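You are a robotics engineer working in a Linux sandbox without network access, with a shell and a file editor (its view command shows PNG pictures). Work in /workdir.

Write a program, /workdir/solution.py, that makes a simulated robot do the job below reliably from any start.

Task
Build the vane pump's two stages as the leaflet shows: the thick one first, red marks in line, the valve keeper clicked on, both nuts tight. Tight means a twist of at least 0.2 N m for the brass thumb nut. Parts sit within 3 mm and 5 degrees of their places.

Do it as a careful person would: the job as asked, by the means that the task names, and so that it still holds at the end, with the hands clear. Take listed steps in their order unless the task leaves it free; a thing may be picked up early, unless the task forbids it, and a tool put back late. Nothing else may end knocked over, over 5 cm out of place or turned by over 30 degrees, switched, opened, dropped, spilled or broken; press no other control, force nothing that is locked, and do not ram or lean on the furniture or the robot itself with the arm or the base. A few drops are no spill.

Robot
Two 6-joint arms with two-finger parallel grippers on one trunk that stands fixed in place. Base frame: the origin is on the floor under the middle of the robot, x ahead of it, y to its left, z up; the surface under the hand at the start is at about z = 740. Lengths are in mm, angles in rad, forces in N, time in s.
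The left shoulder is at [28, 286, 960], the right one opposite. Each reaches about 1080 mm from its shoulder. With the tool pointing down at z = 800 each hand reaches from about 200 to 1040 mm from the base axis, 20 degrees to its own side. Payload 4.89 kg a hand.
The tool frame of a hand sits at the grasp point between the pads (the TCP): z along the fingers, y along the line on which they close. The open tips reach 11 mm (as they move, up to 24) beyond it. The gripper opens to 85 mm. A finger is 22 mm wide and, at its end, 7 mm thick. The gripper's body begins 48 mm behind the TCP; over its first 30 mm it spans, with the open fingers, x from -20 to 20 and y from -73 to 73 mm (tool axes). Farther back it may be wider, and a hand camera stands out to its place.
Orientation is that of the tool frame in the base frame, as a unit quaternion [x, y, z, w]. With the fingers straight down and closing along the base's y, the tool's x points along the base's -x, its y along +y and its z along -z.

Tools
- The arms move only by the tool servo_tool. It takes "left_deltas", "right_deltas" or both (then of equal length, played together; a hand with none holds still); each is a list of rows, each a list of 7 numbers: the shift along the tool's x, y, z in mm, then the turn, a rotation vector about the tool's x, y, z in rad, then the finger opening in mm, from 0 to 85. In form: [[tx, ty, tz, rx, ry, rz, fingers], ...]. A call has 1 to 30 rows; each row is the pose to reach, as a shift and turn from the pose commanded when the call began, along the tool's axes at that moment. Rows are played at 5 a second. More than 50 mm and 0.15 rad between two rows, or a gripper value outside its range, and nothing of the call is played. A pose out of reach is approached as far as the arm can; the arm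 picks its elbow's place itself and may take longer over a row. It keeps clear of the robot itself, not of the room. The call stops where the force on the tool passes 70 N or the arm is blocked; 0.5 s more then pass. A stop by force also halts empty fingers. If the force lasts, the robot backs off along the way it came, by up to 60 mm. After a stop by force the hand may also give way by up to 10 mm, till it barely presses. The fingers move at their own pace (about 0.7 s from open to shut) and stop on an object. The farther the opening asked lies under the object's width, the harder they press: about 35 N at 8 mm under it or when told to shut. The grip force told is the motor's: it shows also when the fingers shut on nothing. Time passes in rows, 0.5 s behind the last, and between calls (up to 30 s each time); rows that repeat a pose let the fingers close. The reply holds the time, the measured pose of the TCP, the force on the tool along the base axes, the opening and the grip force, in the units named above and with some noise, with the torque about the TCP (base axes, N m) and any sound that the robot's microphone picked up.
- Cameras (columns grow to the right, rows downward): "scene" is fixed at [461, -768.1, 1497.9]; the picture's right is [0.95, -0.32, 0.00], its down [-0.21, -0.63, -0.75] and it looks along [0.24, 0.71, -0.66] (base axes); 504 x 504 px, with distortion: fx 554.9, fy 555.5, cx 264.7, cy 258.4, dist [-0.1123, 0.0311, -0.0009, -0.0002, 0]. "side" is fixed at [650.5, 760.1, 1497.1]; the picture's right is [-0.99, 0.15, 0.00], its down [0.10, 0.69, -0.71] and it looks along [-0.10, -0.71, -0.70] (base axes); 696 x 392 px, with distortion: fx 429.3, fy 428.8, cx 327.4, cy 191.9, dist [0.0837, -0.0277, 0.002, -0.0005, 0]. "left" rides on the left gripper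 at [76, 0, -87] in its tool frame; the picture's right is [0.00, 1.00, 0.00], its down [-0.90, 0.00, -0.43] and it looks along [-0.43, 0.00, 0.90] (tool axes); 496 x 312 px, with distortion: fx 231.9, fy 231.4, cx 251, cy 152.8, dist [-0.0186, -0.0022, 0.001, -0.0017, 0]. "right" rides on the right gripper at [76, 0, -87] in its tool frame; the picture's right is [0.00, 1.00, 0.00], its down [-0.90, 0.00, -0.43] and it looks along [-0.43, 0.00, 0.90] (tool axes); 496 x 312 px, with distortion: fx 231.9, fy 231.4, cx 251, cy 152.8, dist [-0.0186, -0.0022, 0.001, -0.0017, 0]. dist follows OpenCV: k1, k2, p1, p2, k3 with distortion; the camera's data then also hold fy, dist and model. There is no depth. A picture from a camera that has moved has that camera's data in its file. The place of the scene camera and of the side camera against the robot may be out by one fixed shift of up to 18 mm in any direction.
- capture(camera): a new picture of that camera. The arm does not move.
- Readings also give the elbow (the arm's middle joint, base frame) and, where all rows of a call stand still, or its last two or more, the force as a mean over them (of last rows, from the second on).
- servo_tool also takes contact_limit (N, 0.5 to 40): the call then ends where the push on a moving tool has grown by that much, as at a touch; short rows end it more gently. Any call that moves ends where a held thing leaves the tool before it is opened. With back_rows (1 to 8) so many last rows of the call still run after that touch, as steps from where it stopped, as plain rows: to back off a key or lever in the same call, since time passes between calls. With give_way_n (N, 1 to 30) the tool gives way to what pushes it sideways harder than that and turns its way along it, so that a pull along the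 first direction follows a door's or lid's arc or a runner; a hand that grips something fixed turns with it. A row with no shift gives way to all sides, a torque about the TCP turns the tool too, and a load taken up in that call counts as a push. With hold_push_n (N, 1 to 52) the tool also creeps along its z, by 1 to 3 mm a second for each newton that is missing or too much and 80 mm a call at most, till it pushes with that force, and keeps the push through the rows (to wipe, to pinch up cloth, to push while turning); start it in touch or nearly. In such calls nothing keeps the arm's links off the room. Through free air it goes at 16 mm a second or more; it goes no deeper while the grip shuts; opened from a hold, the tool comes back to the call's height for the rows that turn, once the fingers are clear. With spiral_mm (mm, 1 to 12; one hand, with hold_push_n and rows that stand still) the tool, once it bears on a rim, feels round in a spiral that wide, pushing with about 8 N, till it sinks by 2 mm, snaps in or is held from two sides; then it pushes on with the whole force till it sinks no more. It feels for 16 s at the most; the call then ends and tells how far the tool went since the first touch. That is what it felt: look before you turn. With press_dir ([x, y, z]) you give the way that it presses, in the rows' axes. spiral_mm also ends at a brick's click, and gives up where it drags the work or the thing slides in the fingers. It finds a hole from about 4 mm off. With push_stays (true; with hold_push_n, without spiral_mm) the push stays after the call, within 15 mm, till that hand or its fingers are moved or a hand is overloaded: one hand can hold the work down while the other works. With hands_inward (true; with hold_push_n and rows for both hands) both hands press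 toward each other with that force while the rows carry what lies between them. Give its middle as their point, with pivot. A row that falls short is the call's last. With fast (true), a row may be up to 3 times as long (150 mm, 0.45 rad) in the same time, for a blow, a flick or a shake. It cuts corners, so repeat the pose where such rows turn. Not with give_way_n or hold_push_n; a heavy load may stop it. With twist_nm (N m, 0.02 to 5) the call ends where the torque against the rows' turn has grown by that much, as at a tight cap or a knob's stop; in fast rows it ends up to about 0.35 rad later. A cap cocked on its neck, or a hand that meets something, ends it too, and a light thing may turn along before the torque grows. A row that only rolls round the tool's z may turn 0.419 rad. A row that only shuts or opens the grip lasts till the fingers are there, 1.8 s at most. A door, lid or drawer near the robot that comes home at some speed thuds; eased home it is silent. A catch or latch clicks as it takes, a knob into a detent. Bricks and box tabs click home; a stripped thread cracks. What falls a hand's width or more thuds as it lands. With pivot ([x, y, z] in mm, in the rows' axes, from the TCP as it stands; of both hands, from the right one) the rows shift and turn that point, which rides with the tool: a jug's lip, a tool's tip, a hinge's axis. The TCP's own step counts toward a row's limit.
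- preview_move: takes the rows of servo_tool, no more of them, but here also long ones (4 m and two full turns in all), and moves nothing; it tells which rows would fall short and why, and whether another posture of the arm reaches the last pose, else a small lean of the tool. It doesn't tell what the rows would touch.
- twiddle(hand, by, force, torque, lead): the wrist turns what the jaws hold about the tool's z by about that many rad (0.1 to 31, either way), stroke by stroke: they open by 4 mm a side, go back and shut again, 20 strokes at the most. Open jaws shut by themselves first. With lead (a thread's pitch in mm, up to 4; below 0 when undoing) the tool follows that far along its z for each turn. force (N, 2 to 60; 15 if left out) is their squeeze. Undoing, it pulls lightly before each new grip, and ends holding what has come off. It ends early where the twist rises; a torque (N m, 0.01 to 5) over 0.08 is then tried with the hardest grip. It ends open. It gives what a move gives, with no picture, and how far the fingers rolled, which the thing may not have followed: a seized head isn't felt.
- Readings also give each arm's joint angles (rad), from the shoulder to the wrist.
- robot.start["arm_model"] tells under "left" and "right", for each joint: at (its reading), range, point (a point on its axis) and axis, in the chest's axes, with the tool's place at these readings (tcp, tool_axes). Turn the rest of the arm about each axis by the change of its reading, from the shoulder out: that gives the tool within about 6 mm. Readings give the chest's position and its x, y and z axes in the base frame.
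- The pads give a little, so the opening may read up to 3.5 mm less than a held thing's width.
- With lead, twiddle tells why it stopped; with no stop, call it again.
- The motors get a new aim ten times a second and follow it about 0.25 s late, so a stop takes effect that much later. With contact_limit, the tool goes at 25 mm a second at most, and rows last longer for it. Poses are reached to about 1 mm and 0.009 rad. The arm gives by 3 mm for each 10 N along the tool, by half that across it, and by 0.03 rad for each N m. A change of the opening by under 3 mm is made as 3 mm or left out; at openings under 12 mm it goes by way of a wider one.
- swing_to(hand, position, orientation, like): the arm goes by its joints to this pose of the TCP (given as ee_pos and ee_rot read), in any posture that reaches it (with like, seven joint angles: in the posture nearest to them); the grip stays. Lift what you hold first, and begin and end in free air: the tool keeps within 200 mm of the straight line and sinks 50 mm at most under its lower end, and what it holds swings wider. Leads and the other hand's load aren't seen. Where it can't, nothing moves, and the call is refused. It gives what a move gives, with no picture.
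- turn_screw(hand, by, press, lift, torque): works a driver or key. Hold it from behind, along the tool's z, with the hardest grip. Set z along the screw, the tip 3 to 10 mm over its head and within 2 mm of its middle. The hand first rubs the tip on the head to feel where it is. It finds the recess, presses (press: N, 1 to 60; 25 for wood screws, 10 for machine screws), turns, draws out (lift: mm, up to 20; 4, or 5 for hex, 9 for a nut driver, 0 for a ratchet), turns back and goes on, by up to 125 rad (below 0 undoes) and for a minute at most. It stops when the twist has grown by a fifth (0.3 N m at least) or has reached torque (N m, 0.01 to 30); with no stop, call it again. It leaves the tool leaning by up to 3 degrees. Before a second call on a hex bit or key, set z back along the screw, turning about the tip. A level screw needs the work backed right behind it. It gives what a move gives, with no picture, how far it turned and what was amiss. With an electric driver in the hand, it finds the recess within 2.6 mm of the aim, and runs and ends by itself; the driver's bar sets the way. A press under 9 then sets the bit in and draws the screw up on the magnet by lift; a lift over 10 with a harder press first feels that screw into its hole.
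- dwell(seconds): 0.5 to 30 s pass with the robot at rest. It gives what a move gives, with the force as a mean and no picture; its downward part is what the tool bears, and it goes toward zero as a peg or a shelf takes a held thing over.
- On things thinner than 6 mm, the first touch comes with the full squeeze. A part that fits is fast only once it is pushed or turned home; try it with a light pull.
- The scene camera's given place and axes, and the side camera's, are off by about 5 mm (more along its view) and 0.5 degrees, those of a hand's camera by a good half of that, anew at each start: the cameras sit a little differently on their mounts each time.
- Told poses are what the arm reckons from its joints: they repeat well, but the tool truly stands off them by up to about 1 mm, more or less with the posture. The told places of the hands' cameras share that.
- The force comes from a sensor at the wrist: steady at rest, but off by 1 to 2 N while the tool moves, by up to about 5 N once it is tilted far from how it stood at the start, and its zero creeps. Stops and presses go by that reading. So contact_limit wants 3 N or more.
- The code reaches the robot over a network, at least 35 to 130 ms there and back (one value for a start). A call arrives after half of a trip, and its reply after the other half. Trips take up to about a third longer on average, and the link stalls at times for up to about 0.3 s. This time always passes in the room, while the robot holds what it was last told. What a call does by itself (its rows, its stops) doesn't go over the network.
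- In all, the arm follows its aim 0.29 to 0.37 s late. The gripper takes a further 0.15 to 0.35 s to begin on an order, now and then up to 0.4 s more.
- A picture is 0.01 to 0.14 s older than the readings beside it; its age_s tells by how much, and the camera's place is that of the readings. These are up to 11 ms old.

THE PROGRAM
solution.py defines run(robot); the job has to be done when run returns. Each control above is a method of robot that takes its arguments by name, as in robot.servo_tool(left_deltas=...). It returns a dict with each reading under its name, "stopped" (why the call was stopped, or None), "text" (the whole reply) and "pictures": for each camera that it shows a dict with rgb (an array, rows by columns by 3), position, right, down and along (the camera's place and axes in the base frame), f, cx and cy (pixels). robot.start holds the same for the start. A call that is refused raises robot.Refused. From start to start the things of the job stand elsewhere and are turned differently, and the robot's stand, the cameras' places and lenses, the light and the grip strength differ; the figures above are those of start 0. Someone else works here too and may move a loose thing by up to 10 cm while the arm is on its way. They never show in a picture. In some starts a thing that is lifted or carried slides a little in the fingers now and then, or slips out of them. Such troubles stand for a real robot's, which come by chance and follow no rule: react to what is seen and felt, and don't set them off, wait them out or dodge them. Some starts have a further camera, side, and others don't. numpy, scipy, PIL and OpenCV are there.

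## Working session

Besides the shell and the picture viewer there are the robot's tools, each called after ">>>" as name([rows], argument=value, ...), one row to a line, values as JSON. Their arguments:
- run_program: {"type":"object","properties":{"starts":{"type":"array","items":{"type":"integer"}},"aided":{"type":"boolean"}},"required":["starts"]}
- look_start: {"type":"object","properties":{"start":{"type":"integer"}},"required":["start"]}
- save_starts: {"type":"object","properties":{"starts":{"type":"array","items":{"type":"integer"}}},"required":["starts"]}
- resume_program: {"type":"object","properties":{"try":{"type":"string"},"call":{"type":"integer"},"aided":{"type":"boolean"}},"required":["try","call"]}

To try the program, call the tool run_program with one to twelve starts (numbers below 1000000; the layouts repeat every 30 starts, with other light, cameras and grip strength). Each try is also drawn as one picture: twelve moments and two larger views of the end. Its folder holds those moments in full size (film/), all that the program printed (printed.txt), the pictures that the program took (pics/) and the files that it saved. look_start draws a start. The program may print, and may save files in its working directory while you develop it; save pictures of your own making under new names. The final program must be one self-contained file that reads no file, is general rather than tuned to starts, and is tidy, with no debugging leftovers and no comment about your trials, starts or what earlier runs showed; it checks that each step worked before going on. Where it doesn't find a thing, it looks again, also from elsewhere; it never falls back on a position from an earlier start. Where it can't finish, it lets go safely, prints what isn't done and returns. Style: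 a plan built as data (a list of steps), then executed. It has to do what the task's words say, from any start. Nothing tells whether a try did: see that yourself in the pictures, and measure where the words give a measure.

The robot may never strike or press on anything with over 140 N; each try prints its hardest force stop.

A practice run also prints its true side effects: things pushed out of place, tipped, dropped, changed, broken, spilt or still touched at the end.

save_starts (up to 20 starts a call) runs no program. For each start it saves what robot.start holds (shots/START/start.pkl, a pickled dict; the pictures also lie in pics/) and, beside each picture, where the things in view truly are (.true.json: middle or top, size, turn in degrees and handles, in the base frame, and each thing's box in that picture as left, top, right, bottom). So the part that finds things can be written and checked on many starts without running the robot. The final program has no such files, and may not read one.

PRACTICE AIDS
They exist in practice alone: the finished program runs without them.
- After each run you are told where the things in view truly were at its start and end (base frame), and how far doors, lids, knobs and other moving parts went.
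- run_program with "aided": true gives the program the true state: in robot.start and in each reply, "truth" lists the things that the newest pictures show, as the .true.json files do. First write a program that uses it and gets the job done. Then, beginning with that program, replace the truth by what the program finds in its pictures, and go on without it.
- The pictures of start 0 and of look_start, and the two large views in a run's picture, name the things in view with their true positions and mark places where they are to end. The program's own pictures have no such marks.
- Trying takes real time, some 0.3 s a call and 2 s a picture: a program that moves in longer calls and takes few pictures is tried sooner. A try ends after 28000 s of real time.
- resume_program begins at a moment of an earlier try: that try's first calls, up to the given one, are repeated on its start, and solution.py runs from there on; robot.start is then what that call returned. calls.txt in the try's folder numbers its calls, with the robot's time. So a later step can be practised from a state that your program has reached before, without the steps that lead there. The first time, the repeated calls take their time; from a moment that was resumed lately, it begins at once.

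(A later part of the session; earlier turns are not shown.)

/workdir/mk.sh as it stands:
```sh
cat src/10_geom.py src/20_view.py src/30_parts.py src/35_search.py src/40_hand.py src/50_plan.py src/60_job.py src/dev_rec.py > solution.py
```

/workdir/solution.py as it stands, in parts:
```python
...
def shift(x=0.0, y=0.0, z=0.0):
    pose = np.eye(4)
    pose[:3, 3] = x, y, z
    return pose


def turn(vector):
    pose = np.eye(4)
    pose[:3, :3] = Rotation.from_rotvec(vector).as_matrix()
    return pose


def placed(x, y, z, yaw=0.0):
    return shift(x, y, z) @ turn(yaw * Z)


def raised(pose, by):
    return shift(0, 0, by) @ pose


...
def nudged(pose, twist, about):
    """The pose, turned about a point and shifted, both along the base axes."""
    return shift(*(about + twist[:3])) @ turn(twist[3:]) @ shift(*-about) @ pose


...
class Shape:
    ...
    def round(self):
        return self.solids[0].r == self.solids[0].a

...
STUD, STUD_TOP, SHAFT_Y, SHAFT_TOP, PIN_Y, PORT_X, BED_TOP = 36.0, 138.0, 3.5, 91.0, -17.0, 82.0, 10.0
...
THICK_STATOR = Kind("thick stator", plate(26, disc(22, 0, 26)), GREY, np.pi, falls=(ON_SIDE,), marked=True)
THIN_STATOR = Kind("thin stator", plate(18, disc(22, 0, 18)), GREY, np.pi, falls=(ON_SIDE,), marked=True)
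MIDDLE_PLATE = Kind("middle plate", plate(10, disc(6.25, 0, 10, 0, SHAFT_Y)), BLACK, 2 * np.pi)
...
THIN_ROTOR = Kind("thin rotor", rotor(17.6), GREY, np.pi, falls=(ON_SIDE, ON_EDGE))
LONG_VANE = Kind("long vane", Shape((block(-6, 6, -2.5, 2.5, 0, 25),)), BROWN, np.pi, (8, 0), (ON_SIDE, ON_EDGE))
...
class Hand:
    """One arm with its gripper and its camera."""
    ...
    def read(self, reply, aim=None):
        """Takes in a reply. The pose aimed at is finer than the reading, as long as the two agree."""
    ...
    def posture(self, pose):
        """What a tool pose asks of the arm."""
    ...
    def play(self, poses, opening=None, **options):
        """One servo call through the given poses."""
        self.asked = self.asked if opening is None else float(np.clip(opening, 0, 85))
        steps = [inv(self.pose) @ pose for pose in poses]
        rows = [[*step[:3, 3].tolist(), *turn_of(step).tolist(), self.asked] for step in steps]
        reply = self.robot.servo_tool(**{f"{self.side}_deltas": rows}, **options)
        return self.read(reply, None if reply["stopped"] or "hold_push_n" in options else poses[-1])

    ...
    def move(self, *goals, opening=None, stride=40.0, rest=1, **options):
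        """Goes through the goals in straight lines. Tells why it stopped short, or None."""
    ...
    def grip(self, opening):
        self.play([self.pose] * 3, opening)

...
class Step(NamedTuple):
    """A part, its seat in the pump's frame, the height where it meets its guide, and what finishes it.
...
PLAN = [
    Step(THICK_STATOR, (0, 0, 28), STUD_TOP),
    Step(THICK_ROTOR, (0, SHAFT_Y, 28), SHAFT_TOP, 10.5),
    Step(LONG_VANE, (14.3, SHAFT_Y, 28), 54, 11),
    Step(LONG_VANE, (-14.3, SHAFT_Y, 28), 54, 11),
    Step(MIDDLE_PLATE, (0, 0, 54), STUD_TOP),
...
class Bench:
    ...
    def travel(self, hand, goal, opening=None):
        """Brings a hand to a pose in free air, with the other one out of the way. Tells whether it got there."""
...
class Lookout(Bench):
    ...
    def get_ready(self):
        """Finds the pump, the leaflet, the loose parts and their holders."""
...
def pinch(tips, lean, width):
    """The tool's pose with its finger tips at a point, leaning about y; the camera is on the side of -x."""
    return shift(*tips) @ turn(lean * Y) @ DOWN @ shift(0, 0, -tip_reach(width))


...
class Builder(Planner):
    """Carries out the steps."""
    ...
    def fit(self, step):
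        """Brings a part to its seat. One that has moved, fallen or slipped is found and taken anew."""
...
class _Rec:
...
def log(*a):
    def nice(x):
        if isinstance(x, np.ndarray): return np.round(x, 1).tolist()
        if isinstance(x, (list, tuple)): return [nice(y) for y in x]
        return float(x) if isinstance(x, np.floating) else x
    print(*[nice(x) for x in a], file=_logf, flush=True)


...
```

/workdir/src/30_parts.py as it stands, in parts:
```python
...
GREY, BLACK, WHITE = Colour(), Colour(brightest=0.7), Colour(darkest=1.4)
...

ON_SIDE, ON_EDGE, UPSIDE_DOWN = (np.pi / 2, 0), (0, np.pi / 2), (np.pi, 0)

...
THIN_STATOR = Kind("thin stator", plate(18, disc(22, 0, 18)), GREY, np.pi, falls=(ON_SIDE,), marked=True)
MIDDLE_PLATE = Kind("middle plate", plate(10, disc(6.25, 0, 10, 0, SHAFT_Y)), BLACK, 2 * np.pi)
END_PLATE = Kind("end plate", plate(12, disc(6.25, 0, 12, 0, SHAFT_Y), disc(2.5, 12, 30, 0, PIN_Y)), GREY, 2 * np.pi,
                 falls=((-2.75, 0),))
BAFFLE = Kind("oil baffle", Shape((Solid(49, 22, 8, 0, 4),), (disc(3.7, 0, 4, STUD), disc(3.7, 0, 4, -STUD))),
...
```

```bash
cd /workdir; python3 t45.py 2>&1 | head -44; python3 t44.py 022 023 | cut -c1-220
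```

```text
/workdir/t45.py:30: RuntimeWarning: Mean of empty slice.
  for lo,hi in ((0,.5),(.5,1),(1,2),(2,20)): m=(abs(F[:,0])>=lo)&(abs(F[:,0])<hi); print('fx',lo,m.sum(),np.sqrt((y[m]**2).mean()).round(2))
numpy/_core/_methods.py:144: RuntimeWarning: invalid value encountered in scalar divide
  ret = ret.dtype.type(ret / rcount)
017_start2 l held 0.0 tilt 1 after 6.0 rotor 2.0 r 15.0 15.0 df [0.8, -0.1, 1.2] SP
019_start19 s held 0.0 tilt 1 after -5.0 rotor -1.0 r 16.0 15.0 df [0.0, -0.1, -0.3] 
017_start0 s held 0.0 tilt 2 after 4.0 rotor 1.0 r 14.0 15.0 df [0.1, 0.0, -0.1] 
018_start11 l held -1.0 tilt 1 after 4.0 rotor 2.0 r 16.0 16.0 df [-0.1, -1.4, 0.2] SP
018_start3 s held 0.0 tilt 1 after -4.0 rotor -5.0 r 16.0 16.0 df [-0.5, 0.8, -1.2] SP
019_start19 l held 0.0 tilt 0 after -4.0 rotor -2.0 r 14.0 14.0 df [0.6, 0.3, 0.7] SP
022_start24 l held 0.0 tilt 1 after 4.0 rotor 2.0 r 14.0 15.0 df [0.5, 0.4, 1.2] SP
023_start2 s held 0.0 tilt 1 after -4.0 rotor -1.0 r 14.0 14.0 df [-0.1, -0.1, -0.2] 
023_start25 l held 0.0 tilt 1 after -4.0 rotor -1.0 r 15.0 14.0 df [0.1, 0.3, -0.2] 
017_start2 s held 0.0 tilt 2 after 3.0 rotor 0.0 r 14.0 14.0 df [0.0, -0.1, -0.4] 
018_start12 l held 0.0 tilt 0 after -3.0 rotor 0.0 r 15.0 15.0 df [-0.4, 0.5, 0.1] 
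018_start12 s held 0.0 tilt 2 after -3.0 rotor -1.0 r 15.0 15.0 df [-0.2, 0.1, 0.7] SP
022_start24 s held 0.0 tilt 1 after -3.0 rotor 0.0 r 15.0 14.0 df [-0.2, 0.2, 0.5] 
017_start1 l held 0.0 tilt 1 after -2.0 rotor 0.0 r 14.0 14.0 df [-0.3, 0.3, 0.2] 
017_start1 s held 0.0 tilt 0 after 2.0 rotor -1.0 r 14.0 14.0 df [0.2, -0.1, 1.0] SP
018_start11 l held 0.0 tilt 1 after -2.0 rotor -1.0 r 16.0 16.0 df [-0.3, 0.3, 0.0] 
018_start12 l held 0.0 tilt 0 after -2.0 rotor 0.0 r 14.0 14.0 df [0.2, 2.4, 0.8] 
018_start3 l held 0.0 tilt 2 after 2.0 rotor 0.0 r 15.0 14.0 df [0.2, 0.0, -0.1] 
018_start4 l held 0.0 tilt 1 after -2.0 rotor 0.0 r 16.0 14.0 df [-0.2, 2.3, 0.3] 
018_start5 l held 0.0 tilt 1 after -2.0 rotor -1.0 r 15.0 14.0 df [-0.1, 0.4, -0.2] 
018_start8 s held 0.0 tilt 2 after 2.0 rotor 0.0 r 14.0 15.0 df [-0.3, -0.1, -0.3] 
018_start9 s held 0.0 tilt 0 after 2.0 rotor 0.0 r 14.0 14.0 df [-0.2, 0.0, 0.0] 
019_start4 l held 0.0 tilt 1 after -2.0 rotor 0.0 r 15.0 14.0 df [-0.6, 2.6, 0.5] 
019_start5 s held 0.0 tilt 2 after -2.0 rotor 0.0 r 13.0 15.0 df [-0.1, 2.8, 0.4] 
022_start23 s held 0.0 tilt 1 after -2.0 rotor 0.0 r 15.0 15.0 df [-0.2, 0.1, 0.7] SP
022_start25 l held 0.0 tilt 1 after -2.0 rotor -1.0 r 14.0 14.0 df [0.5, -0.1, 0.2] 
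023_start15 l held 0.0 tilt 0 after 0.0 rotor 0.0 r 15.0 14.0 df [-0.1, -0.1, 0.2] 
023_start15 l held 0.0 tilt 1 after 0.0 rotor 0.0 r 14.0 14.0 df [0.1, 0.3, 0.1] 
023_start2 l held 0.0 tilt 1 after 0.0 rotor 0.0 r 14.0 14.0 df [-0.2, -0.2, 0.0] 
023_start2 l held 0.0 tilt 0 after 0.0 rotor 0.0 r 14.0 14.0 df [-0.2, -0.5, -0.1] 
023_start25 l held 0.0 tilt 1 after 0.0 rotor -1.0 r 15.0 15.0 df [-0.1, 0.2, -0.3] 
023_start25 s held 0.0 tilt 1 after 0.0 rotor -1.0 r 15.0 15.0 df [-0.2, -0.2, -0.5] 
023_start29 l held 0.0 tilt 0 after 0.0 rotor 0.0 r 15.0 15.0 df [-0.1, 0.2, 0.2] 
023_start29 s held 0.0 tilt 1 after 0.0 rotor 0.0 r 15.0 15.0 df [0.1, -0.1, -0.2] 
023_start29 s held 0.0 tilt 179 after 0.0 rotor 1.0 r 15.0 15.0 df [0.2, 0.2, -0.1] 
023_start3 l held 0.0 tilt 1 after 0.0 rotor 0.0 r 14.0 16.0 df [-0.2, 2.7, 0.8] 
023_start3 s held 0.0 tilt 0 after 0.0 rotor 0.0 r 16.0 15.0 df [0.0, 0.1, -0.1] 
023_start3 s held 0.0 tilt 0 after 0.0 rotor 0.0 r 14.0 14.0 df [0.3, 0.7, 0.5] SP
spiral 21 2.42
none 69 1.52
022_start15   l- 1/0>-1/-3t3>-1/0t4>-1/0
022_start23   l- 0/0>0/-1   l+ 0/-1   s- -2/0   s+ 0/0
022_start24   l- -1/0>-1/-1>-1/2>0/2   l+ 4/2   s- -3/0
022_start25   l- -2/-1>-2/0   l+ -1/0
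022_start27   l- 0/0>0/-1   l+ 0/-1t180   s- 1/0>0/0   s+ 0/0
023_start1   l- -2/0   l+ 0/0   s- 0/0   s+ -1/0t180
023_start15   l- 0/0   l+ 0/0
023_start2   l- 0/0   l+ 0/0t180   s- -4/-1>-3/0   s+ 1/0
023_start25   l- -4/-1   l+ 0/-1   s- 0/-1   s+ -1/-1
023_start29   l- 0/0   l+ 1/0   s- 0/0>1/1   s+ 0/1t180
023_start3   l- 1/0>0/0   l+ 0/0   s- 0/0>0/-1   s+ 0/0t180>-1/-1t180
```

```bash
cd /workdir; cat > src/x_drop.py <<'E'


def run(robot):
    robot = _Rec(robot)
    robot._put = lambda *a: None
    PLAN[:] = [Step(THICK_STATOR, (0, 0, 28), STUD_TOP), Step(MIDDLE_PLATE, (0, 0, 54), STUD_TOP), Step(THIN_STATOR, (0, 0, 64), STUD_TOP),
               Step(THIN_ROTOR, (0, SHAFT_Y, 64), SHAFT_TOP, 10.5), Step(LONG_VANE, (14.3, SHAFT_Y, 64), 82, 11)]
    b = Builder(robot)
    b.get_ready()
    for step in PLAN:
        b.fit(step)
    hand = b.busy
    seat = b.pump.pose @ shift(14.3, SHAFT_Y, 64)
    goal = min((seat @ turn(s * Z) @ pinch(21 * Z, 0, 5) for s in (0, np.pi)), key=lambda p: abs(hand.posture(p).roll))
    goal = shift(*(seat[:3, 0] * 3.2)) @ goal
    b.travel(hand, raised(goal, 20), 13)
    _pickle.dump(dict(side=hand.side, frame=hand.frame, goal=goal, seat=seat), open("rig.pkl", "wb"))
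    print(hand.side, robot.n, repr(hand.frame.round(5).tolist()), repr(goal.round(5).tolist()), repr(seat.round(5).tolist()))
E
sh mk.sh; cat src/x_drop.py >> solution.py
```

```text
(no output)
```

>>> run_program(starts=[0], aided=true)

```text
start 0: the program crashed; ended at 415 s after 221 calls; force stops 0; side effects: none; picture: runs/030_start0/film.png
truly, at the start (base frame, mm): thick stator middle [794.0, 77.0, 753.0], turned 89.0 degrees; thick rotor middle [742.0, 375.0, 753.0], turned -115.0 degrees; long vane middle [483.0, -172.0, 761.0], turned -73.0 degrees; long vane middle [495.0, -210.0, 761.0], turned -73.0 degrees; thin stator middle [489.0, 97.0, 749.0], turned 104.0 degrees; thin rotor middle [610.0, 193.0, 749.0], turned -106.0 degrees; short vane middle [609.0, -363.0, 749.0], turned -20.0 degrees; short vane middle [676.0, -195.0, 749.0], turned 0.0 degrees; black middle plate middle [712.0, 251.0, 745.0], turned 8.0 degrees; silver end plate middle [527.0, 326.0, 755.0], turned 4.0 degrees; exhaust valve middle [487.0, 0.0, 745.0], turned 132.0 degrees; inlet strainer middle [808.0, -395.0, 755.0], turned 89.0 degrees; blue oil baffle middle [753.0, -270.0, 756.0], turned -108.0 degrees; spacer sleeve middle [578.0, 56.0, 753.0], turned -20.0 degrees; spacer sleeve middle [666.0, -376.0, 753.0], turned 99.0 degrees; valve keeper middle [610.0, -221.0, 746.0], turned 62.0 degrees
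truly, at the end (base frame, mm): thick stator middle [670.0, 20.0, 781.0], turned -89.0 degrees; thick rotor middle [742.0, 375.0, 753.0], turned -115.0 degrees; long vane middle [483.0, -172.0, 761.0], turned -73.0 degrees; long vane middle [495.0, -210.0, 761.0], turned -73.0 degrees; thin stator middle [489.0, 97.0, 749.0], turned 104.0 degrees; thin rotor middle [610.0, 193.0, 749.0], turned -106.0 degrees; short vane middle [609.0, -363.0, 749.0], turned -20.0 degrees; short vane middle [676.0, -195.0, 749.0], turned 0.0 degrees; black middle plate middle [762.0, 121.0, 769.0], turned 84.0 degrees; silver end plate middle [527.0, 326.0, 755.0], turned 4.0 degrees; exhaust valve middle [487.0, 0.0, 745.0], turned 132.0 degrees; inlet strainer middle [808.0, -395.0, 755.0], turned 89.0 degrees; blue oil baffle middle [753.0, -270.0, 756.0], turned -108.0 degrees; spacer sleeve middle [578.0, 56.0, 753.0], turned -20.0 degrees; spacer sleeve middle [666.0, -376.0, 753.0], turned 99.0 degrees; valve keeper middle [610.0, -221.0, 746.0], turned 62.0 degrees
Traceback (most recent call last):
  File "solution.py", line 1765, in run
    b.fit(step)
    ~~~~~^^^^^^
  File "solution.py", line 1620, in fit
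    part = self.find(step.kind)
  File "solution.py", line 1250, in find
    raise Stuck(f"no {kind.name} was found")
<run_path>.Stuck: no middle plate was found
```

```bash
cd /workdir; cut -c1-230 runs/030_start0/log.txt | tail -50; ls runs/030_start0/film
```

```text
holders [[500.7, -228.9, 740.4], [753.0, -269.1, 740.0]] 18
inspect thick stator 0.76 0 [794.2, 78.2, 753.4] lead 0.64 TRUE [-0.2, -1.2, -0.4] yaw 1 tilt 0
mark 0.73 0.019999999552965164
hold left 3.2 seat width 58 tool [-0.0, 0.0, 34.7] [0.0, 0.0, -1.0]
hover 0.77 [-0.4, 0.3, 0.0]
descent [0.0, 0.0, 0.0] [0.3, -0.0, 0.7]
grip 58.1 dz 0.0 28.9 [0.3, -0.1, 1.3]
gauge [-0.3, 0.1, -0.3] [0.0, 0.2, -0.1] 0.67 TRUE [0.5, -2.1, 0.3] yaw 0 tilt 0
gauge [-0.1, -0.0, 2.6] [-0.0, -0.2, 0.1] 0.7 TRUE [0.5, -0.4, -0.0] yaw 0 tilt 0
lower True [-1.1, 0.3, 89.8] [1.0, -0.6, -4.2] []
spiral [-0.4, -0.3, 9.7] [0.3, -0.1, -3.9] 
lower True [-0.2, 0.1, 1.3] [0.6, -0.4, -4.7] []
placed 2 [0.6, 0.1, -0.3] 0.74 TRUE [0.2, -0.9, 0.0] yaw 1 tilt 0
inspect middle plate 0.65 0 [712.4, 252.1, 745.3] lead 0.65 TRUE [-0.4, -1.1, -0.3] yaw 0 tilt 0
hold left 2.7 seat width 58 tool [-0.0, 0.0, 21.7] [0.0, 0.0, -1.0]
hover 0.71 [0.2, 0.0, 0.0]
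descent [0.0, 0.0, 0.0] [0.7, -0.5, 0.2]
grip 58.1 dz 0.0 29.1 [0.4, -0.7, 0.8]
gauge [-0.0, 0.1, 0.7] [-0.0, 0.4, -0.1] 0.73 TRUE [-1.4, -1.5, 0.4] yaw 0 tilt 0
  ! 99 stopped in row 19 (left hand): the held thing left the tool; the commanded pose is now the measured one []
SLIPPED [669.8, 21.5, 914.0]
placed 2 [1.2, -0.2, 0.0] 0.17 TRUE [92.2, 100.1, -30.0] yaw 174 tilt 90
placed 5 [0.2, 0.2, 0.7] 0.12 TRUE [92.2, 100.1, -30.0] yaw 174 tilt 90
inspect middle plate 0.02 0 [730.2, 266.8, 745.0] lead 0.02 TRUE [31.8, -145.8, 24.0] yaw -5 tilt 90
seek False [] ['TRUE', [[[762.0, 121.0, 769.0], 90]]]
seek False [] ['TRUE', [[[762.0, 121.0, 769.0], 90]]]
seek True [] ['TRUE', [[[762.0, 121.0, 769.0], 90]]]
00_0s.png
01_21s.png
02_40s.png
03_62s.png
04_81s.png
05_132s.png
06_179s.png
07_212s.png
08_256s.png
09_303s.png
10_364s.png
11_415s.png
```

View /workdir/runs/030_start0/film.png

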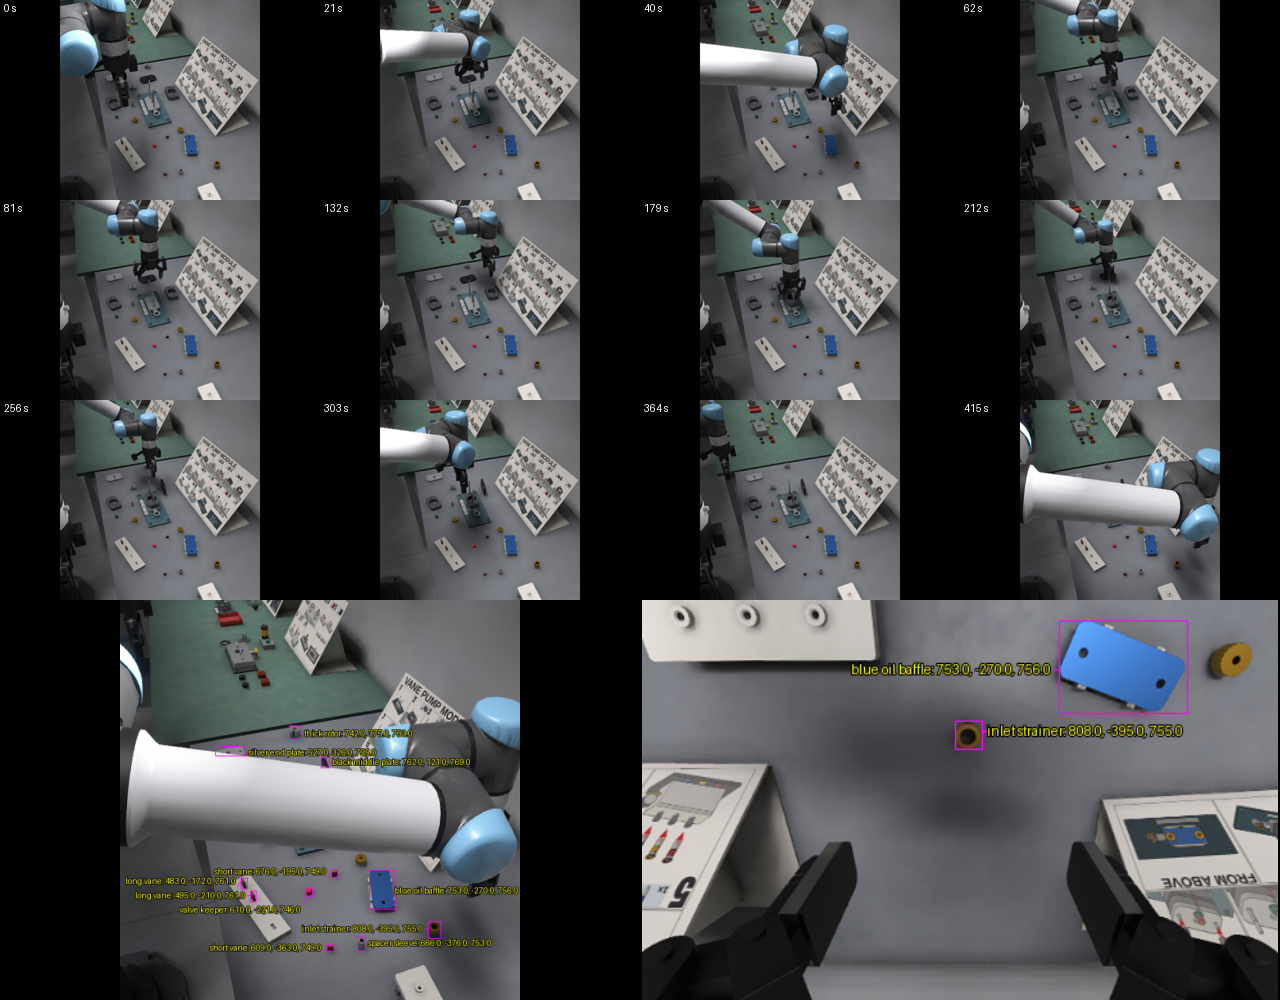

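```bash
cd /workdir; python3 - <<'E'
p='src/30_parts.py'; s=open(p).read()
s=s.replace('''ON_SIDE, ON_EDGE, UPSIDE_DOWN = (np.pi / 2, 0), (0, np.pi / 2), (np.pi, 0)''','''ON_SIDE, ON_OTHER_SIDE, ON_EDGE, UPSIDE_DOWN = (np.pi / 2, 0), (-np.pi / 2, 0), (0, np.pi / 2), (np.pi, 0)''')
s=s.replace('''SHAFT_Y)), BLACK, 2 * np.pi)''','''SHAFT_Y)), BLACK, 2 * np.pi,
                    falls=(ON_SIDE, ON_OTHER_SIDE))''')
s=s.replace('''falls=((-2.75, 0),))''','''falls=((-2.75, 0), ON_SIDE, ON_OTHER_SIDE))''')
open(p,'w').write(s)
E
sh mk.sh; cat src/x_drop.py >> solution.py
```

```text
(no output)
```

>>> run_program(starts=[0], aided=true)

```text
start 0: the program ran to its end; ended at 417 s after 197 calls; force stops 0; side effects: none; picture: runs/031_start0/film.png
truly, at the start (base frame, mm): thick stator middle [794.0, 77.0, 753.0], turned 89.0 degrees; thick rotor middle [742.0, 375.0, 753.0], turned -115.0 degrees; long vane middle [483.0, -172.0, 761.0], turned -73.0 degrees; long vane middle [495.0, -210.0, 761.0], turned -73.0 degrees; thin stator middle [489.0, 97.0, 749.0], turned 104.0 degrees; thin rotor middle [610.0, 193.0, 749.0], turned -106.0 degrees; short vane middle [609.0, -363.0, 749.0], turned -20.0 degrees; short vane middle [676.0, -195.0, 749.0], turned 0.0 degrees; black middle plate middle [712.0, 251.0, 745.0], turned 8.0 degrees; silver end plate middle [527.0, 326.0, 755.0], turned 4.0 degrees; exhaust valve middle [487.0, 0.0, 745.0], turned 132.0 degrees; inlet strainer middle [808.0, -395.0, 755.0], turned 89.0 degrees; blue oil baffle middle [753.0, -270.0, 756.0], turned -108.0 degrees; spacer sleeve middle [578.0, 56.0, 753.0], turned -20.0 degrees; spacer sleeve middle [666.0, -376.0, 753.0], turned 99.0 degrees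; valve keeper middle [610.0, -221.0, 746.0], turned 62.0 degrees
truly, at the end (base frame, mm): thick stator middle [671.0, 20.0, 781.0], turned -90.0 degrees; thick rotor middle [742.0, 375.0, 753.0], turned -115.0 degrees; long vane middle [483.0, -172.0, 761.0], turned -73.0 degrees; long vane middle [673.0, 6.0, 817.0], turned 90.0 degrees; thin stator middle [671.0, 20.0, 813.0], turned -90.0 degrees; thin rotor middle [674.0, 20.0, 813.0], turned 90.0 degrees; short vane middle [609.0, -363.0, 749.0], turned -20.0 degrees; short vane middle [676.0, -195.0, 749.0], turned 0.0 degrees; black middle plate middle [670.0, 21.0, 799.0], turned -90.0 degrees; silver end plate middle [527.0, 326.0, 755.0], turned 4.0 degrees; exhaust valve middle [487.0, 0.0, 745.0], turned 132.0 degrees; inlet strainer middle [808.0, -395.0, 755.0], turned 89.0 degrees; blue oil baffle middle [753.0, -270.0, 756.0], turned -108.0 degrees; spacer sleeve middle [578.0, 56.0, 753.0], turned -20.0 degrees; spacer sleeve middle [666.0, -376.0, 753.0], turned 99.0 degrees; valve keeper middle [610.0, -221.0, 746.0], turned 62.0 degrees
right 197 [[1.0, 0.0, 0.0, -0.0], [0.0, 1.0, 0.0, -0.0], [0.0, 0.0, 1.0, -0.23332], [0.0, 0.0, 0.0, 1.0]] [[-0.00371, -0.99999, 0.0, 673.20459], [-0.99999, 0.00371, 0.0, 3.34058], [-0.0, 0.0, -1.0, 849.89083], [0.0, 0.0, 0.0, 1.0]] [[-0.00371, 0.99999, 0.0, 673.21648], [-0.99999, -0.00371, 0.0, 6.54056], [0.0, 0.0, 1.0, 804.0], [0.0, 0.0, 0.0, 1.0]]
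```

```bash
cd /workdir; cut -c1-230 runs/031_start0/log.txt | sed -n '18,90p'
```

```text
grip 58.1 dz 0.0 29.2 [-0.2, -1.0, 1.5]
gauge [-0.0, 0.1, 0.2] [-0.0, 0.1, -0.0] 0.74 TRUE [-0.9, -1.6, 0.4] yaw 0 tilt 0
gauge [-0.0, -0.0, 0.1] [0.0, -0.0, -0.0] 0.64 TRUE [0.9, 0.3, 0.1] yaw 0 tilt 0
lower True [-0.4, -0.1, 63.5] [-0.4, -1.1, -1.4] []
spiral [-0.9, -0.6, -0.5] [-0.2, -1.4, 1.5] : it sank and bears again, or is held from
placed 2 [0.2, 0.7, 0.6] 0.66 TRUE [0.2, 0.1, 0.0] yaw 0 tilt 0
inspect thin stator 0.79 0 [488.9, 98.4, 749.0] lead 0.76 TRUE [0.1, -1.4, 0.0] yaw 0 tilt 0
mark 0.76 0.009999999776482582
mark 0.74 0.7799999713897705
hold left 2.4 seat width 58 tool [-0.0, 0.0, 25.7] [0.0, 0.0, -1.0]
hover 0.71 [-0.5, 0.4, 0.0]
descent [0.0, 0.0, 0.0] [0.3, -0.2, 0.5]
grip 58.1 dz 0.4 28.9 [0.0, -0.1, 1.2]
gauge [-1.1, 0.1, 0.2] [-0.0, -0.3, 0.0] 0.67 TRUE [0.3, -2.3, 0.4] yaw 0 tilt 0
gauge [0.2, -0.1, -0.1] [-0.0, 0.1, -0.0] 0.63 TRUE [0.3, -0.1, -0.3] yaw 0 tilt 0
lower True [-0.5, -0.0, 53.6] [0.9, -1.3, -2.0] []
spiral [-0.4, -0.6, 0.2] [0.3, -1.0, 0.4] : it sank and bears again, or is held from
placed 2 [1.0, -0.2, 0.0] 0.72 TRUE [1.2, -0.9, 0.0] yaw 0 tilt 0
inspect thin rotor 0.71 0 [610.0, 194.4, 749.1] lead 0.6 TRUE [0.0, -1.4, -0.1] yaw -180 tilt 0
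hold left 3.0 seat width 35.5 tool [-0.0, 0.0, 32.5] [0.0, 0.0, -1.0]
hover 0.8 [0.0, 0.4, 0.0]
descent [0.0, 0.0, 0.0] [0.9, -1.0, 1.0]
grip 35.3 dz 0.0 29.1 [0.7, -1.1, 1.4]
gauge [0.1, 0.2, -0.4] [0.0, -0.4, 0.0] 0.62 TRUE [0.4, -2.0, -0.4] yaw -180 tilt 0
gauge [-0.3, -0.1, 0.6] [-0.0, 0.5, -0.0] 0.49 TRUE [0.2, 0.4, 0.5] yaw -179 tilt 1
lower False [0.0, 0.0, 0.0] [1.0, -0.6, -0.7] []
placed 2 [0.4, -0.1, 0.6] 0.78 TRUE [0.7, -0.8, 0.2] yaw -180 tilt 0
inspect long vane 0.52 0 [495.3, -209.8, 760.7] lead 0.78 TRUE [-0.3, -0.2, 0.3] yaw 180 tilt 0
hold right 3.0 seat width 5 tool [2.3, -0.0, 41.9] [0.03, 0.0, -1.0]
hover 0.72 [-0.4, -0.6, 0.0]
descent [0.0, 0.0, 0.0] [0.3, -0.1, -0.2]
grip 5.3 dz 0.0 32.2 [0.3, -0.1, -0.2]
gauge [-0.0, 0.0, 0.5] [0.0, -0.0, -0.0] 0.32 TRUE [-0.1, 1.1, -0.4] yaw -180 tilt 2
gauge [-0.1, -0.0, 0.3] [0.0, -0.0, -0.0] 0.24 TRUE [0.2, -2.1, 0.2] yaw -180 tilt 1
lower False [0.0, 0.0, 0.0] [0.9, 0.2, 0.3] []
placed 2 [0.1, 0.1, 0.8] 0.37 TRUE [-0.2, -0.5, 0.5] yaw -180 tilt 0
```

```bash
cd /workdir; cat > src/x_drop2.py <<'E'


def run(robot):
    robot = _Rec(robot)
    robot._put = lambda *a: None
    hand = Hand(robot, "right")
    hand.frame = shift(0, 0, -0.23332)
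    hand.read(robot.start)
    seat = placed(673.21648, 6.54056, 804, np.arctan2(-0.99999, -0.00371))
    ex, ey = seat[:3, 0], seat[:3, 1]
    base = np.array([[-0.00371, -0.99999, 0.0, 673.20459], [-0.99999, 0.00371, 0.0, 3.34058], [-0.0, 0.0, -1.0, 849.89083], [0.0, 0.0, 0.0, 1.0]])
    base[:3, :3] = Rotation.from_matrix(base[:3, :3]).as_matrix()
    rng = np.random.default_rng(SEED)
    w = lambda a: (a - 90 + 90) % 180 - 90
    def state():
        T = robot.capture(camera=hand.side)["truth"]
        v = [t for t in T if "vane" in t["name"] and t["centre"][2] > 800]
        r = [t for t in T if "rotor" in t["name"] and t["centre"][2] > 800]
        return (w(v[0]["yaw"]), v[0]["tilt"], v[0]["centre"]) if v else None, w(r[0]["yaw"]) if r else None
    res = {}
    for n in range(ROUNDS):
        for c in CONDS:
            depth, drop, push, wiggle, tilt, squeeze, gap = c
            g = raised(base, 4 - depth)
            hand.move(g, opening=13, stride=10, rest=1)
            hand.grip(squeeze)
            if hand.opening < 3:
                print("lost", n, c); return
            s = rng.choice([-1, 1])
            top = nudged(raised(g, drop), np.r_[0, 0, 0, ey * np.radians(tilt) * rng.choice([-1, 1])], seat[:3, 3] + (drop + 3) * Z)
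            side = lambda d: shift(*ey * d) @ top
            poses = [top] * 2 + [side(-1.1 * s)] * 2 + [side(1.1 * s)] * 2 + [side(-0.5 * s)] * 2
            off = rng.uniform(-.3, .3)
            if push:
                poses += [side(s * (push + off))] * 3
            else:
                poses += [side(off + s * wiggle)] * 2 + [side(off - s * wiggle)] * 2 + [side(off)] * 3
            hand.play(poses)
            f = hand.force
            hand.grip(5 + gap)
            f = f - hand.force
            hand.move(raised(g, drop + 14), opening=13, rest=0)
            v, r = state()
            log(c, s, v, r, f.round(1))
            if v:
                res.setdefault(c, []).append(int(v[0] * s))
    for c, ys in res.items():
        print(c, round(float(np.sqrt(np.mean(np.square(ys)))), 2), *ys)

E
sh mk.sh; cat src/x_drop2.py >> solution.py; cat >> solution.py <<'E'
SEED, ROUNDS = 1, 14
# depth, drop, push, wiggle, tilt, squeeze, gap
CONDS = [(6,11,0,.5,0,0,8),(6,11,.8,0,0,0,8),(6,11,0,.5,2,0,8),(6,11,.8,0,2,0,8),(4,6,0,.5,0,0,8),(4,6,.8,0,0,0,8),(4,6,0,.5,2,0,8),(4,6,.8,0,2,0,8)]
E
```

```text
(no output)
```

>>> resume_program(try="031_start0", call=197, aided=true)

```text
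start 0: the program ran to its end; ended at 757 s after 230 calls; force stops 0; side effects: vp vane01 is still touched; picture: runs/032_start0/film.png
truly, at the start (base frame, mm): thick stator middle [794.0, 77.0, 753.0], turned 89.0 degrees; thick rotor middle [742.0, 375.0, 753.0], turned -115.0 degrees; long vane middle [483.0, -172.0, 761.0], turned -73.0 degrees; long vane middle [495.0, -210.0, 761.0], turned -73.0 degrees; thin stator middle [489.0, 97.0, 749.0], turned 104.0 degrees; thin rotor middle [610.0, 193.0, 749.0], turned -106.0 degrees; short vane middle [609.0, -363.0, 749.0], turned -20.0 degrees; short vane middle [676.0, -195.0, 749.0], turned 0.0 degrees; black middle plate middle [712.0, 251.0, 745.0], turned 8.0 degrees; silver end plate middle [527.0, 326.0, 755.0], turned 4.0 degrees; exhaust valve middle [487.0, 0.0, 745.0], turned 132.0 degrees; inlet strainer middle [808.0, -395.0, 755.0], turned 89.0 degrees; blue oil baffle middle [753.0, -270.0, 756.0], turned -108.0 degrees; spacer sleeve middle [578.0, 56.0, 753.0], turned -20.0 degrees; spacer sleeve middle [666.0, -376.0, 753.0], turned 99.0 degrees; valve keeper middle [610.0, -221.0, 746.0], turned 62.0 degrees
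truly, at the end (base frame, mm): thick stator middle [671.0, 20.0, 781.0], turned -90.0 degrees; thick rotor middle [742.0, 375.0, 753.0], turned -115.0 degrees; long vane middle [483.0, -172.0, 761.0], turned -73.0 degrees; long vane middle [674.0, 5.0, 817.0], turned 90.0 degrees; thin stator middle [671.0, 20.0, 813.0], turned -90.0 degrees; thin rotor middle [674.0, 20.0, 813.0], turned 90.0 degrees; short vane middle [609.0, -363.0, 749.0], turned -20.0 degrees; short vane middle [676.0, -195.0, 749.0], turned 0.0 degrees; black middle plate middle [671.0, 20.0, 799.0], turned -90.0 degrees; silver end plate middle [527.0, 326.0, 755.0], turned 4.0 degrees; exhaust valve middle [487.0, 0.0, 745.0], turned 132.0 degrees; inlet strainer middle [808.0, -395.0, 755.0], turned 89.0 degrees; blue oil baffle middle [753.0, -270.0, 756.0], turned -108.0 degrees; spacer sleeve middle [578.0, 56.0, 753.0], turned -20.0 degrees; spacer sleeve middle [666.0, -376.0, 753.0], turned 99.0 degrees; valve keeper middle [610.0, -221.0, 746.0], turned 62.0 degrees
lost 4 (4, 6, 0, 0.5, 2, 0, 8)
```

```bash
cd /workdir; cat runs/032_start0/log.txt | cut -c1-200; tail -4 runs/032_start0/calls.txt | cut -c1-300
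```

```text
[6, 11, 0, 0.5, 0, 0, 8] -1 [1.0, 0, [673.0, 6.0, 817.0]] -1.0 [-0.1, -0.0, -0.0]
[6, 11, 0.8, 0, 0, 0, 8] -1 [0.0, 0, [673.0, 6.0, 817.0]] -1.0 [0.4, 0.1, -0.1]
[6, 11, 0, 0.5, 2, 0, 8] -1 [-1.0, 0, [673.0, 6.0, 817.0]] -1.0 [0.1, -0.0, 0.0]
[6, 11, 0.8, 0, 2, 0, 8] -1 [-6.0, 0, [672.0, 5.0, 817.0]] -4.0 [0.1, -0.0, -0.1]
  ! 27 stopped in row 4 (right hand): the held thing left the tool; the commanded pose is now the measured one []
[4, 6, 0, 0.5, 0, 0, 8] 1 [-4.0, 0, [673.0, 5.0, 817.0]] -3.0 [0.1, 0.2, 0.1]
[4, 6, 0.8, 0, 0, 0, 8] 1 [-2.0, 0, [673.0, 5.0, 817.0]] -2.0 [-0.1, 0.2, 0.1]
[4, 6, 0, 0.5, 2, 0, 8] 1 [-1.0, 0, [673.0, 5.0, 817.0]] -1.0 [0.2, 0.0, 0.0]
  ! 45 stopped in row 4 (right hand): the held thing left the tool; the commanded pose is now the measured one []
[4, 6, 0.8, 0, 2, 0, 8] -1 [-3.0, 0, [672.0, 5.0, 817.0]] -6.0 [-0.3, 0.0, 0.0]
[6, 11, 0, 0.5, 0, 0, 8] 1 [-2.0, 0, [673.0, 6.0, 817.0]] -1.0 [0.0, -0.0, -0.1]
[6, 11, 0.8, 0, 0, 0, 8] 1 [0.0, 0, [674.0, 5.0, 817.0]] 0.0 [0.0, 0.0, -0.0]
[6, 11, 0, 0.5, 2, 0, 8] -1 [0.0, 0, [674.0, 5.0, 817.0]] 0.0 [-0.0, -0.0, -0.1]
[6, 11, 0.8, 0, 2, 0, 8] -1 [1.0, 0, [674.0, 5.0, 817.0]] 1.0 [0.2, -0.0, -0.1]
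  ! 75 stopped in row 4 (right hand): the held thing left the tool; the commanded pose is now the measured one []
[4, 6, 0, 0.5, 0, 0, 8] 1 [0.0, 0, [673.0, 5.0, 817.0]] 0.0 [-0.3, -0.6, -0.0]
  ! 81 stopped in row 3 (right hand): the held thing left the tool; the commanded pose is now the measured one []
[4, 6, 0.8, 0, 0, 0, 8] -1 [-1.0, 0, [672.0, 5.0, 817.0]] -1.0 [0.0, 0.2, -0.0]
  ! 87 stopped in row 4 (right hand): the held thing left the tool; the commanded pose is now the measured one []
[4, 6, 0, 0.5, 2, 0, 8] 1 [-6.0, 0, [672.0, 4.0, 817.0]] -5.0 [-0.1, -0.4, 0.0]
  ! 93 stopped in row 4 (right hand): the held thing left the tool; the commanded pose is now the measured one []
[4, 6, 0.8, 0, 2, 0, 8] -1 [-3.0, 0, [672.0, 4.0, 817.0]] -4.0 [0.2, 0.0, 0.1]
[6, 11, 0, 0.5, 0, 0, 8] -1 [-4.0, 0, [673.0, 5.0, 817.0]] -5.0 [-0.1, 0.2, -0.1]
[6, 11, 0.8, 0, 0, 0, 8] -1 [-2.0, 0, [672.0, 5.0, 817.0]] -4.0 [0.4, 0.1, -0.1]
[6, 11, 0, 0.5, 2, 0, 8] -1 [-4.0, 0, [672.0, 5.0, 817.0]] -4.0 [0.1, -0.0, -0.0]
[6, 11, 0.8, 0, 2, 0, 8] 1 [0.0, 0, [673.0, 5.0, 817.0]] 0.0 [-0.1, -0.1, 0.1]
  ! 123 stopped in row 4 (right hand): the held thing left the tool; the commanded pose is now the measured one []
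[4, 6, 0, 0.5, 0, 0, 8] -1 [-3.0, 0, [672.0, 5.0, 817.0]] -2.0 [0.3, 0.1, -0.0]
  ! 129 stopped in row 4 (right hand): the held thing left the tool; the commanded pose is now the measured one []
[4, 6, 0.8, 0, 0, 0, 8] -1 [-6.0, 0, [672.0, 6.0, 817.0]] -6.0 [0.1, 0.1, -0.1]
  ! 135 stopped in row 4 (right hand): the held thing left the tool; the commanded pose is now the measured one []
[4, 6, 0, 0.5, 2, 0, 8] -1 [-3.0, 0, [673.0, 5.0, 817.0]] -2.0 [0.4, 0.1, -0.1]
[4, 6, 0.8, 0, 2, 0, 8] 1 [0.0, 0, [674.0, 5.0, 817.0]] 0.0 [-0.0, 0.1, -0.1]
[6, 11, 0, 0.5, 0, 0, 8] -1 [-3.0, 0, [673.0, 5.0, 817.0]] -1.0 [-0.1, -0.0, -0.0]
[6, 11, 0.8, 0, 0, 0, 8] -1 [-1.0, 0, [672.0, 5.0, 817.0]] -3.0 [0.3, -0.1, -0.1]
[6, 11, 0, 0.5, 2, 0, 8] 1 [0.0, 0, [672.0, 5.0, 817.0]] -4.0 [-0.0, 0.0, -0.0]
[6, 11, 0.8, 0, 2, 0, 8] -1 [-1.0, 0, [672.0, 5.0, 817.0]] -2.0 [0.1, -0.1, 0.0]
  ! 171 stopped in row 4 (right hand): the held thing left the tool; the commanded pose is now the measured one []
[4, 6, 0, 0.5, 0, 0, 8] -1 [-3.0, 0, [672.0, 5.0, 817.0]] -3.0 [0.1, -0.2, -0.1]
  ! 177 stopped in row 4 (right hand): the held thing left the tool; the commanded pose is now the measured one []
[4, 6, 0.8, 0, 0, 0, 8] 1 [-3.0, 0, [673.0, 4.0, 817.0]] -1.0 [0.3, -0.1, 0.3]
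[4, 6, 0, 0.5, 2, 0, 8] 1 [-1.0, 0, [673.0, 4.0, 817.0]] -2.0 [0.0, -0.0, 0.0]
[4, 6, 0.8, 0, 2, 0, 8] 1 [0.0, 0, [673.0, 5.0, 817.0]] -1.0 [-1.1, 0.8, 0.2]
[6, 11, 0, 0.5, 0, 0, 8] -1 [0.0, 0, [673.0, 5.0, 817.0]] 0.0 [0.0, 0.0, -0.0]
[6, 11, 0.8, 0, 0, 0, 8] -1 [-4.0, 0, [673.0, 5.0, 817.0]] -1.0 [0.2, -0.0, -0.0]
  ! 207 stopped in row 5 (right hand): the held thing left the tool; the commanded pose is now the measured one []
[6, 11, 0, 0.5, 2, 0, 8] 1 [-2.0, 0, [673.0, 4.0, 817.0]] -1.0 [-0.1, -0.2, 0.2]
[6, 11, 0.8, 0, 2, 0, 8] 1 [0.0, 0, [673.0, 5.0, 817.0]] 0.0 [-0.2, -0.0, 0.0]
  ! 219 stopped in row 4 (right hand): the held thing left the tool; the commanded pose is now the measured one []
[4, 6, 0, 0.5, 0, 0, 8] -1 [-2.0, 0, [673.0, 5.0, 817.0]] -2.0 [0.1, 0.1, -0.1]
  ! 225 stopped in row 6 (right hand): the held thing left the tool; the commanded pose is now the measured one []
[4, 6, 0.8, 0, 0, 0, 8] 1 [-1.0, 0, [673.0, 4.0, 817.0]] -2.0 [0.0, 0.1, 0.1]
424 753.7 s servo_tool
425 753.8 s capture
426 755.4 s servo_tool
427 757.4 s servo_tool
```

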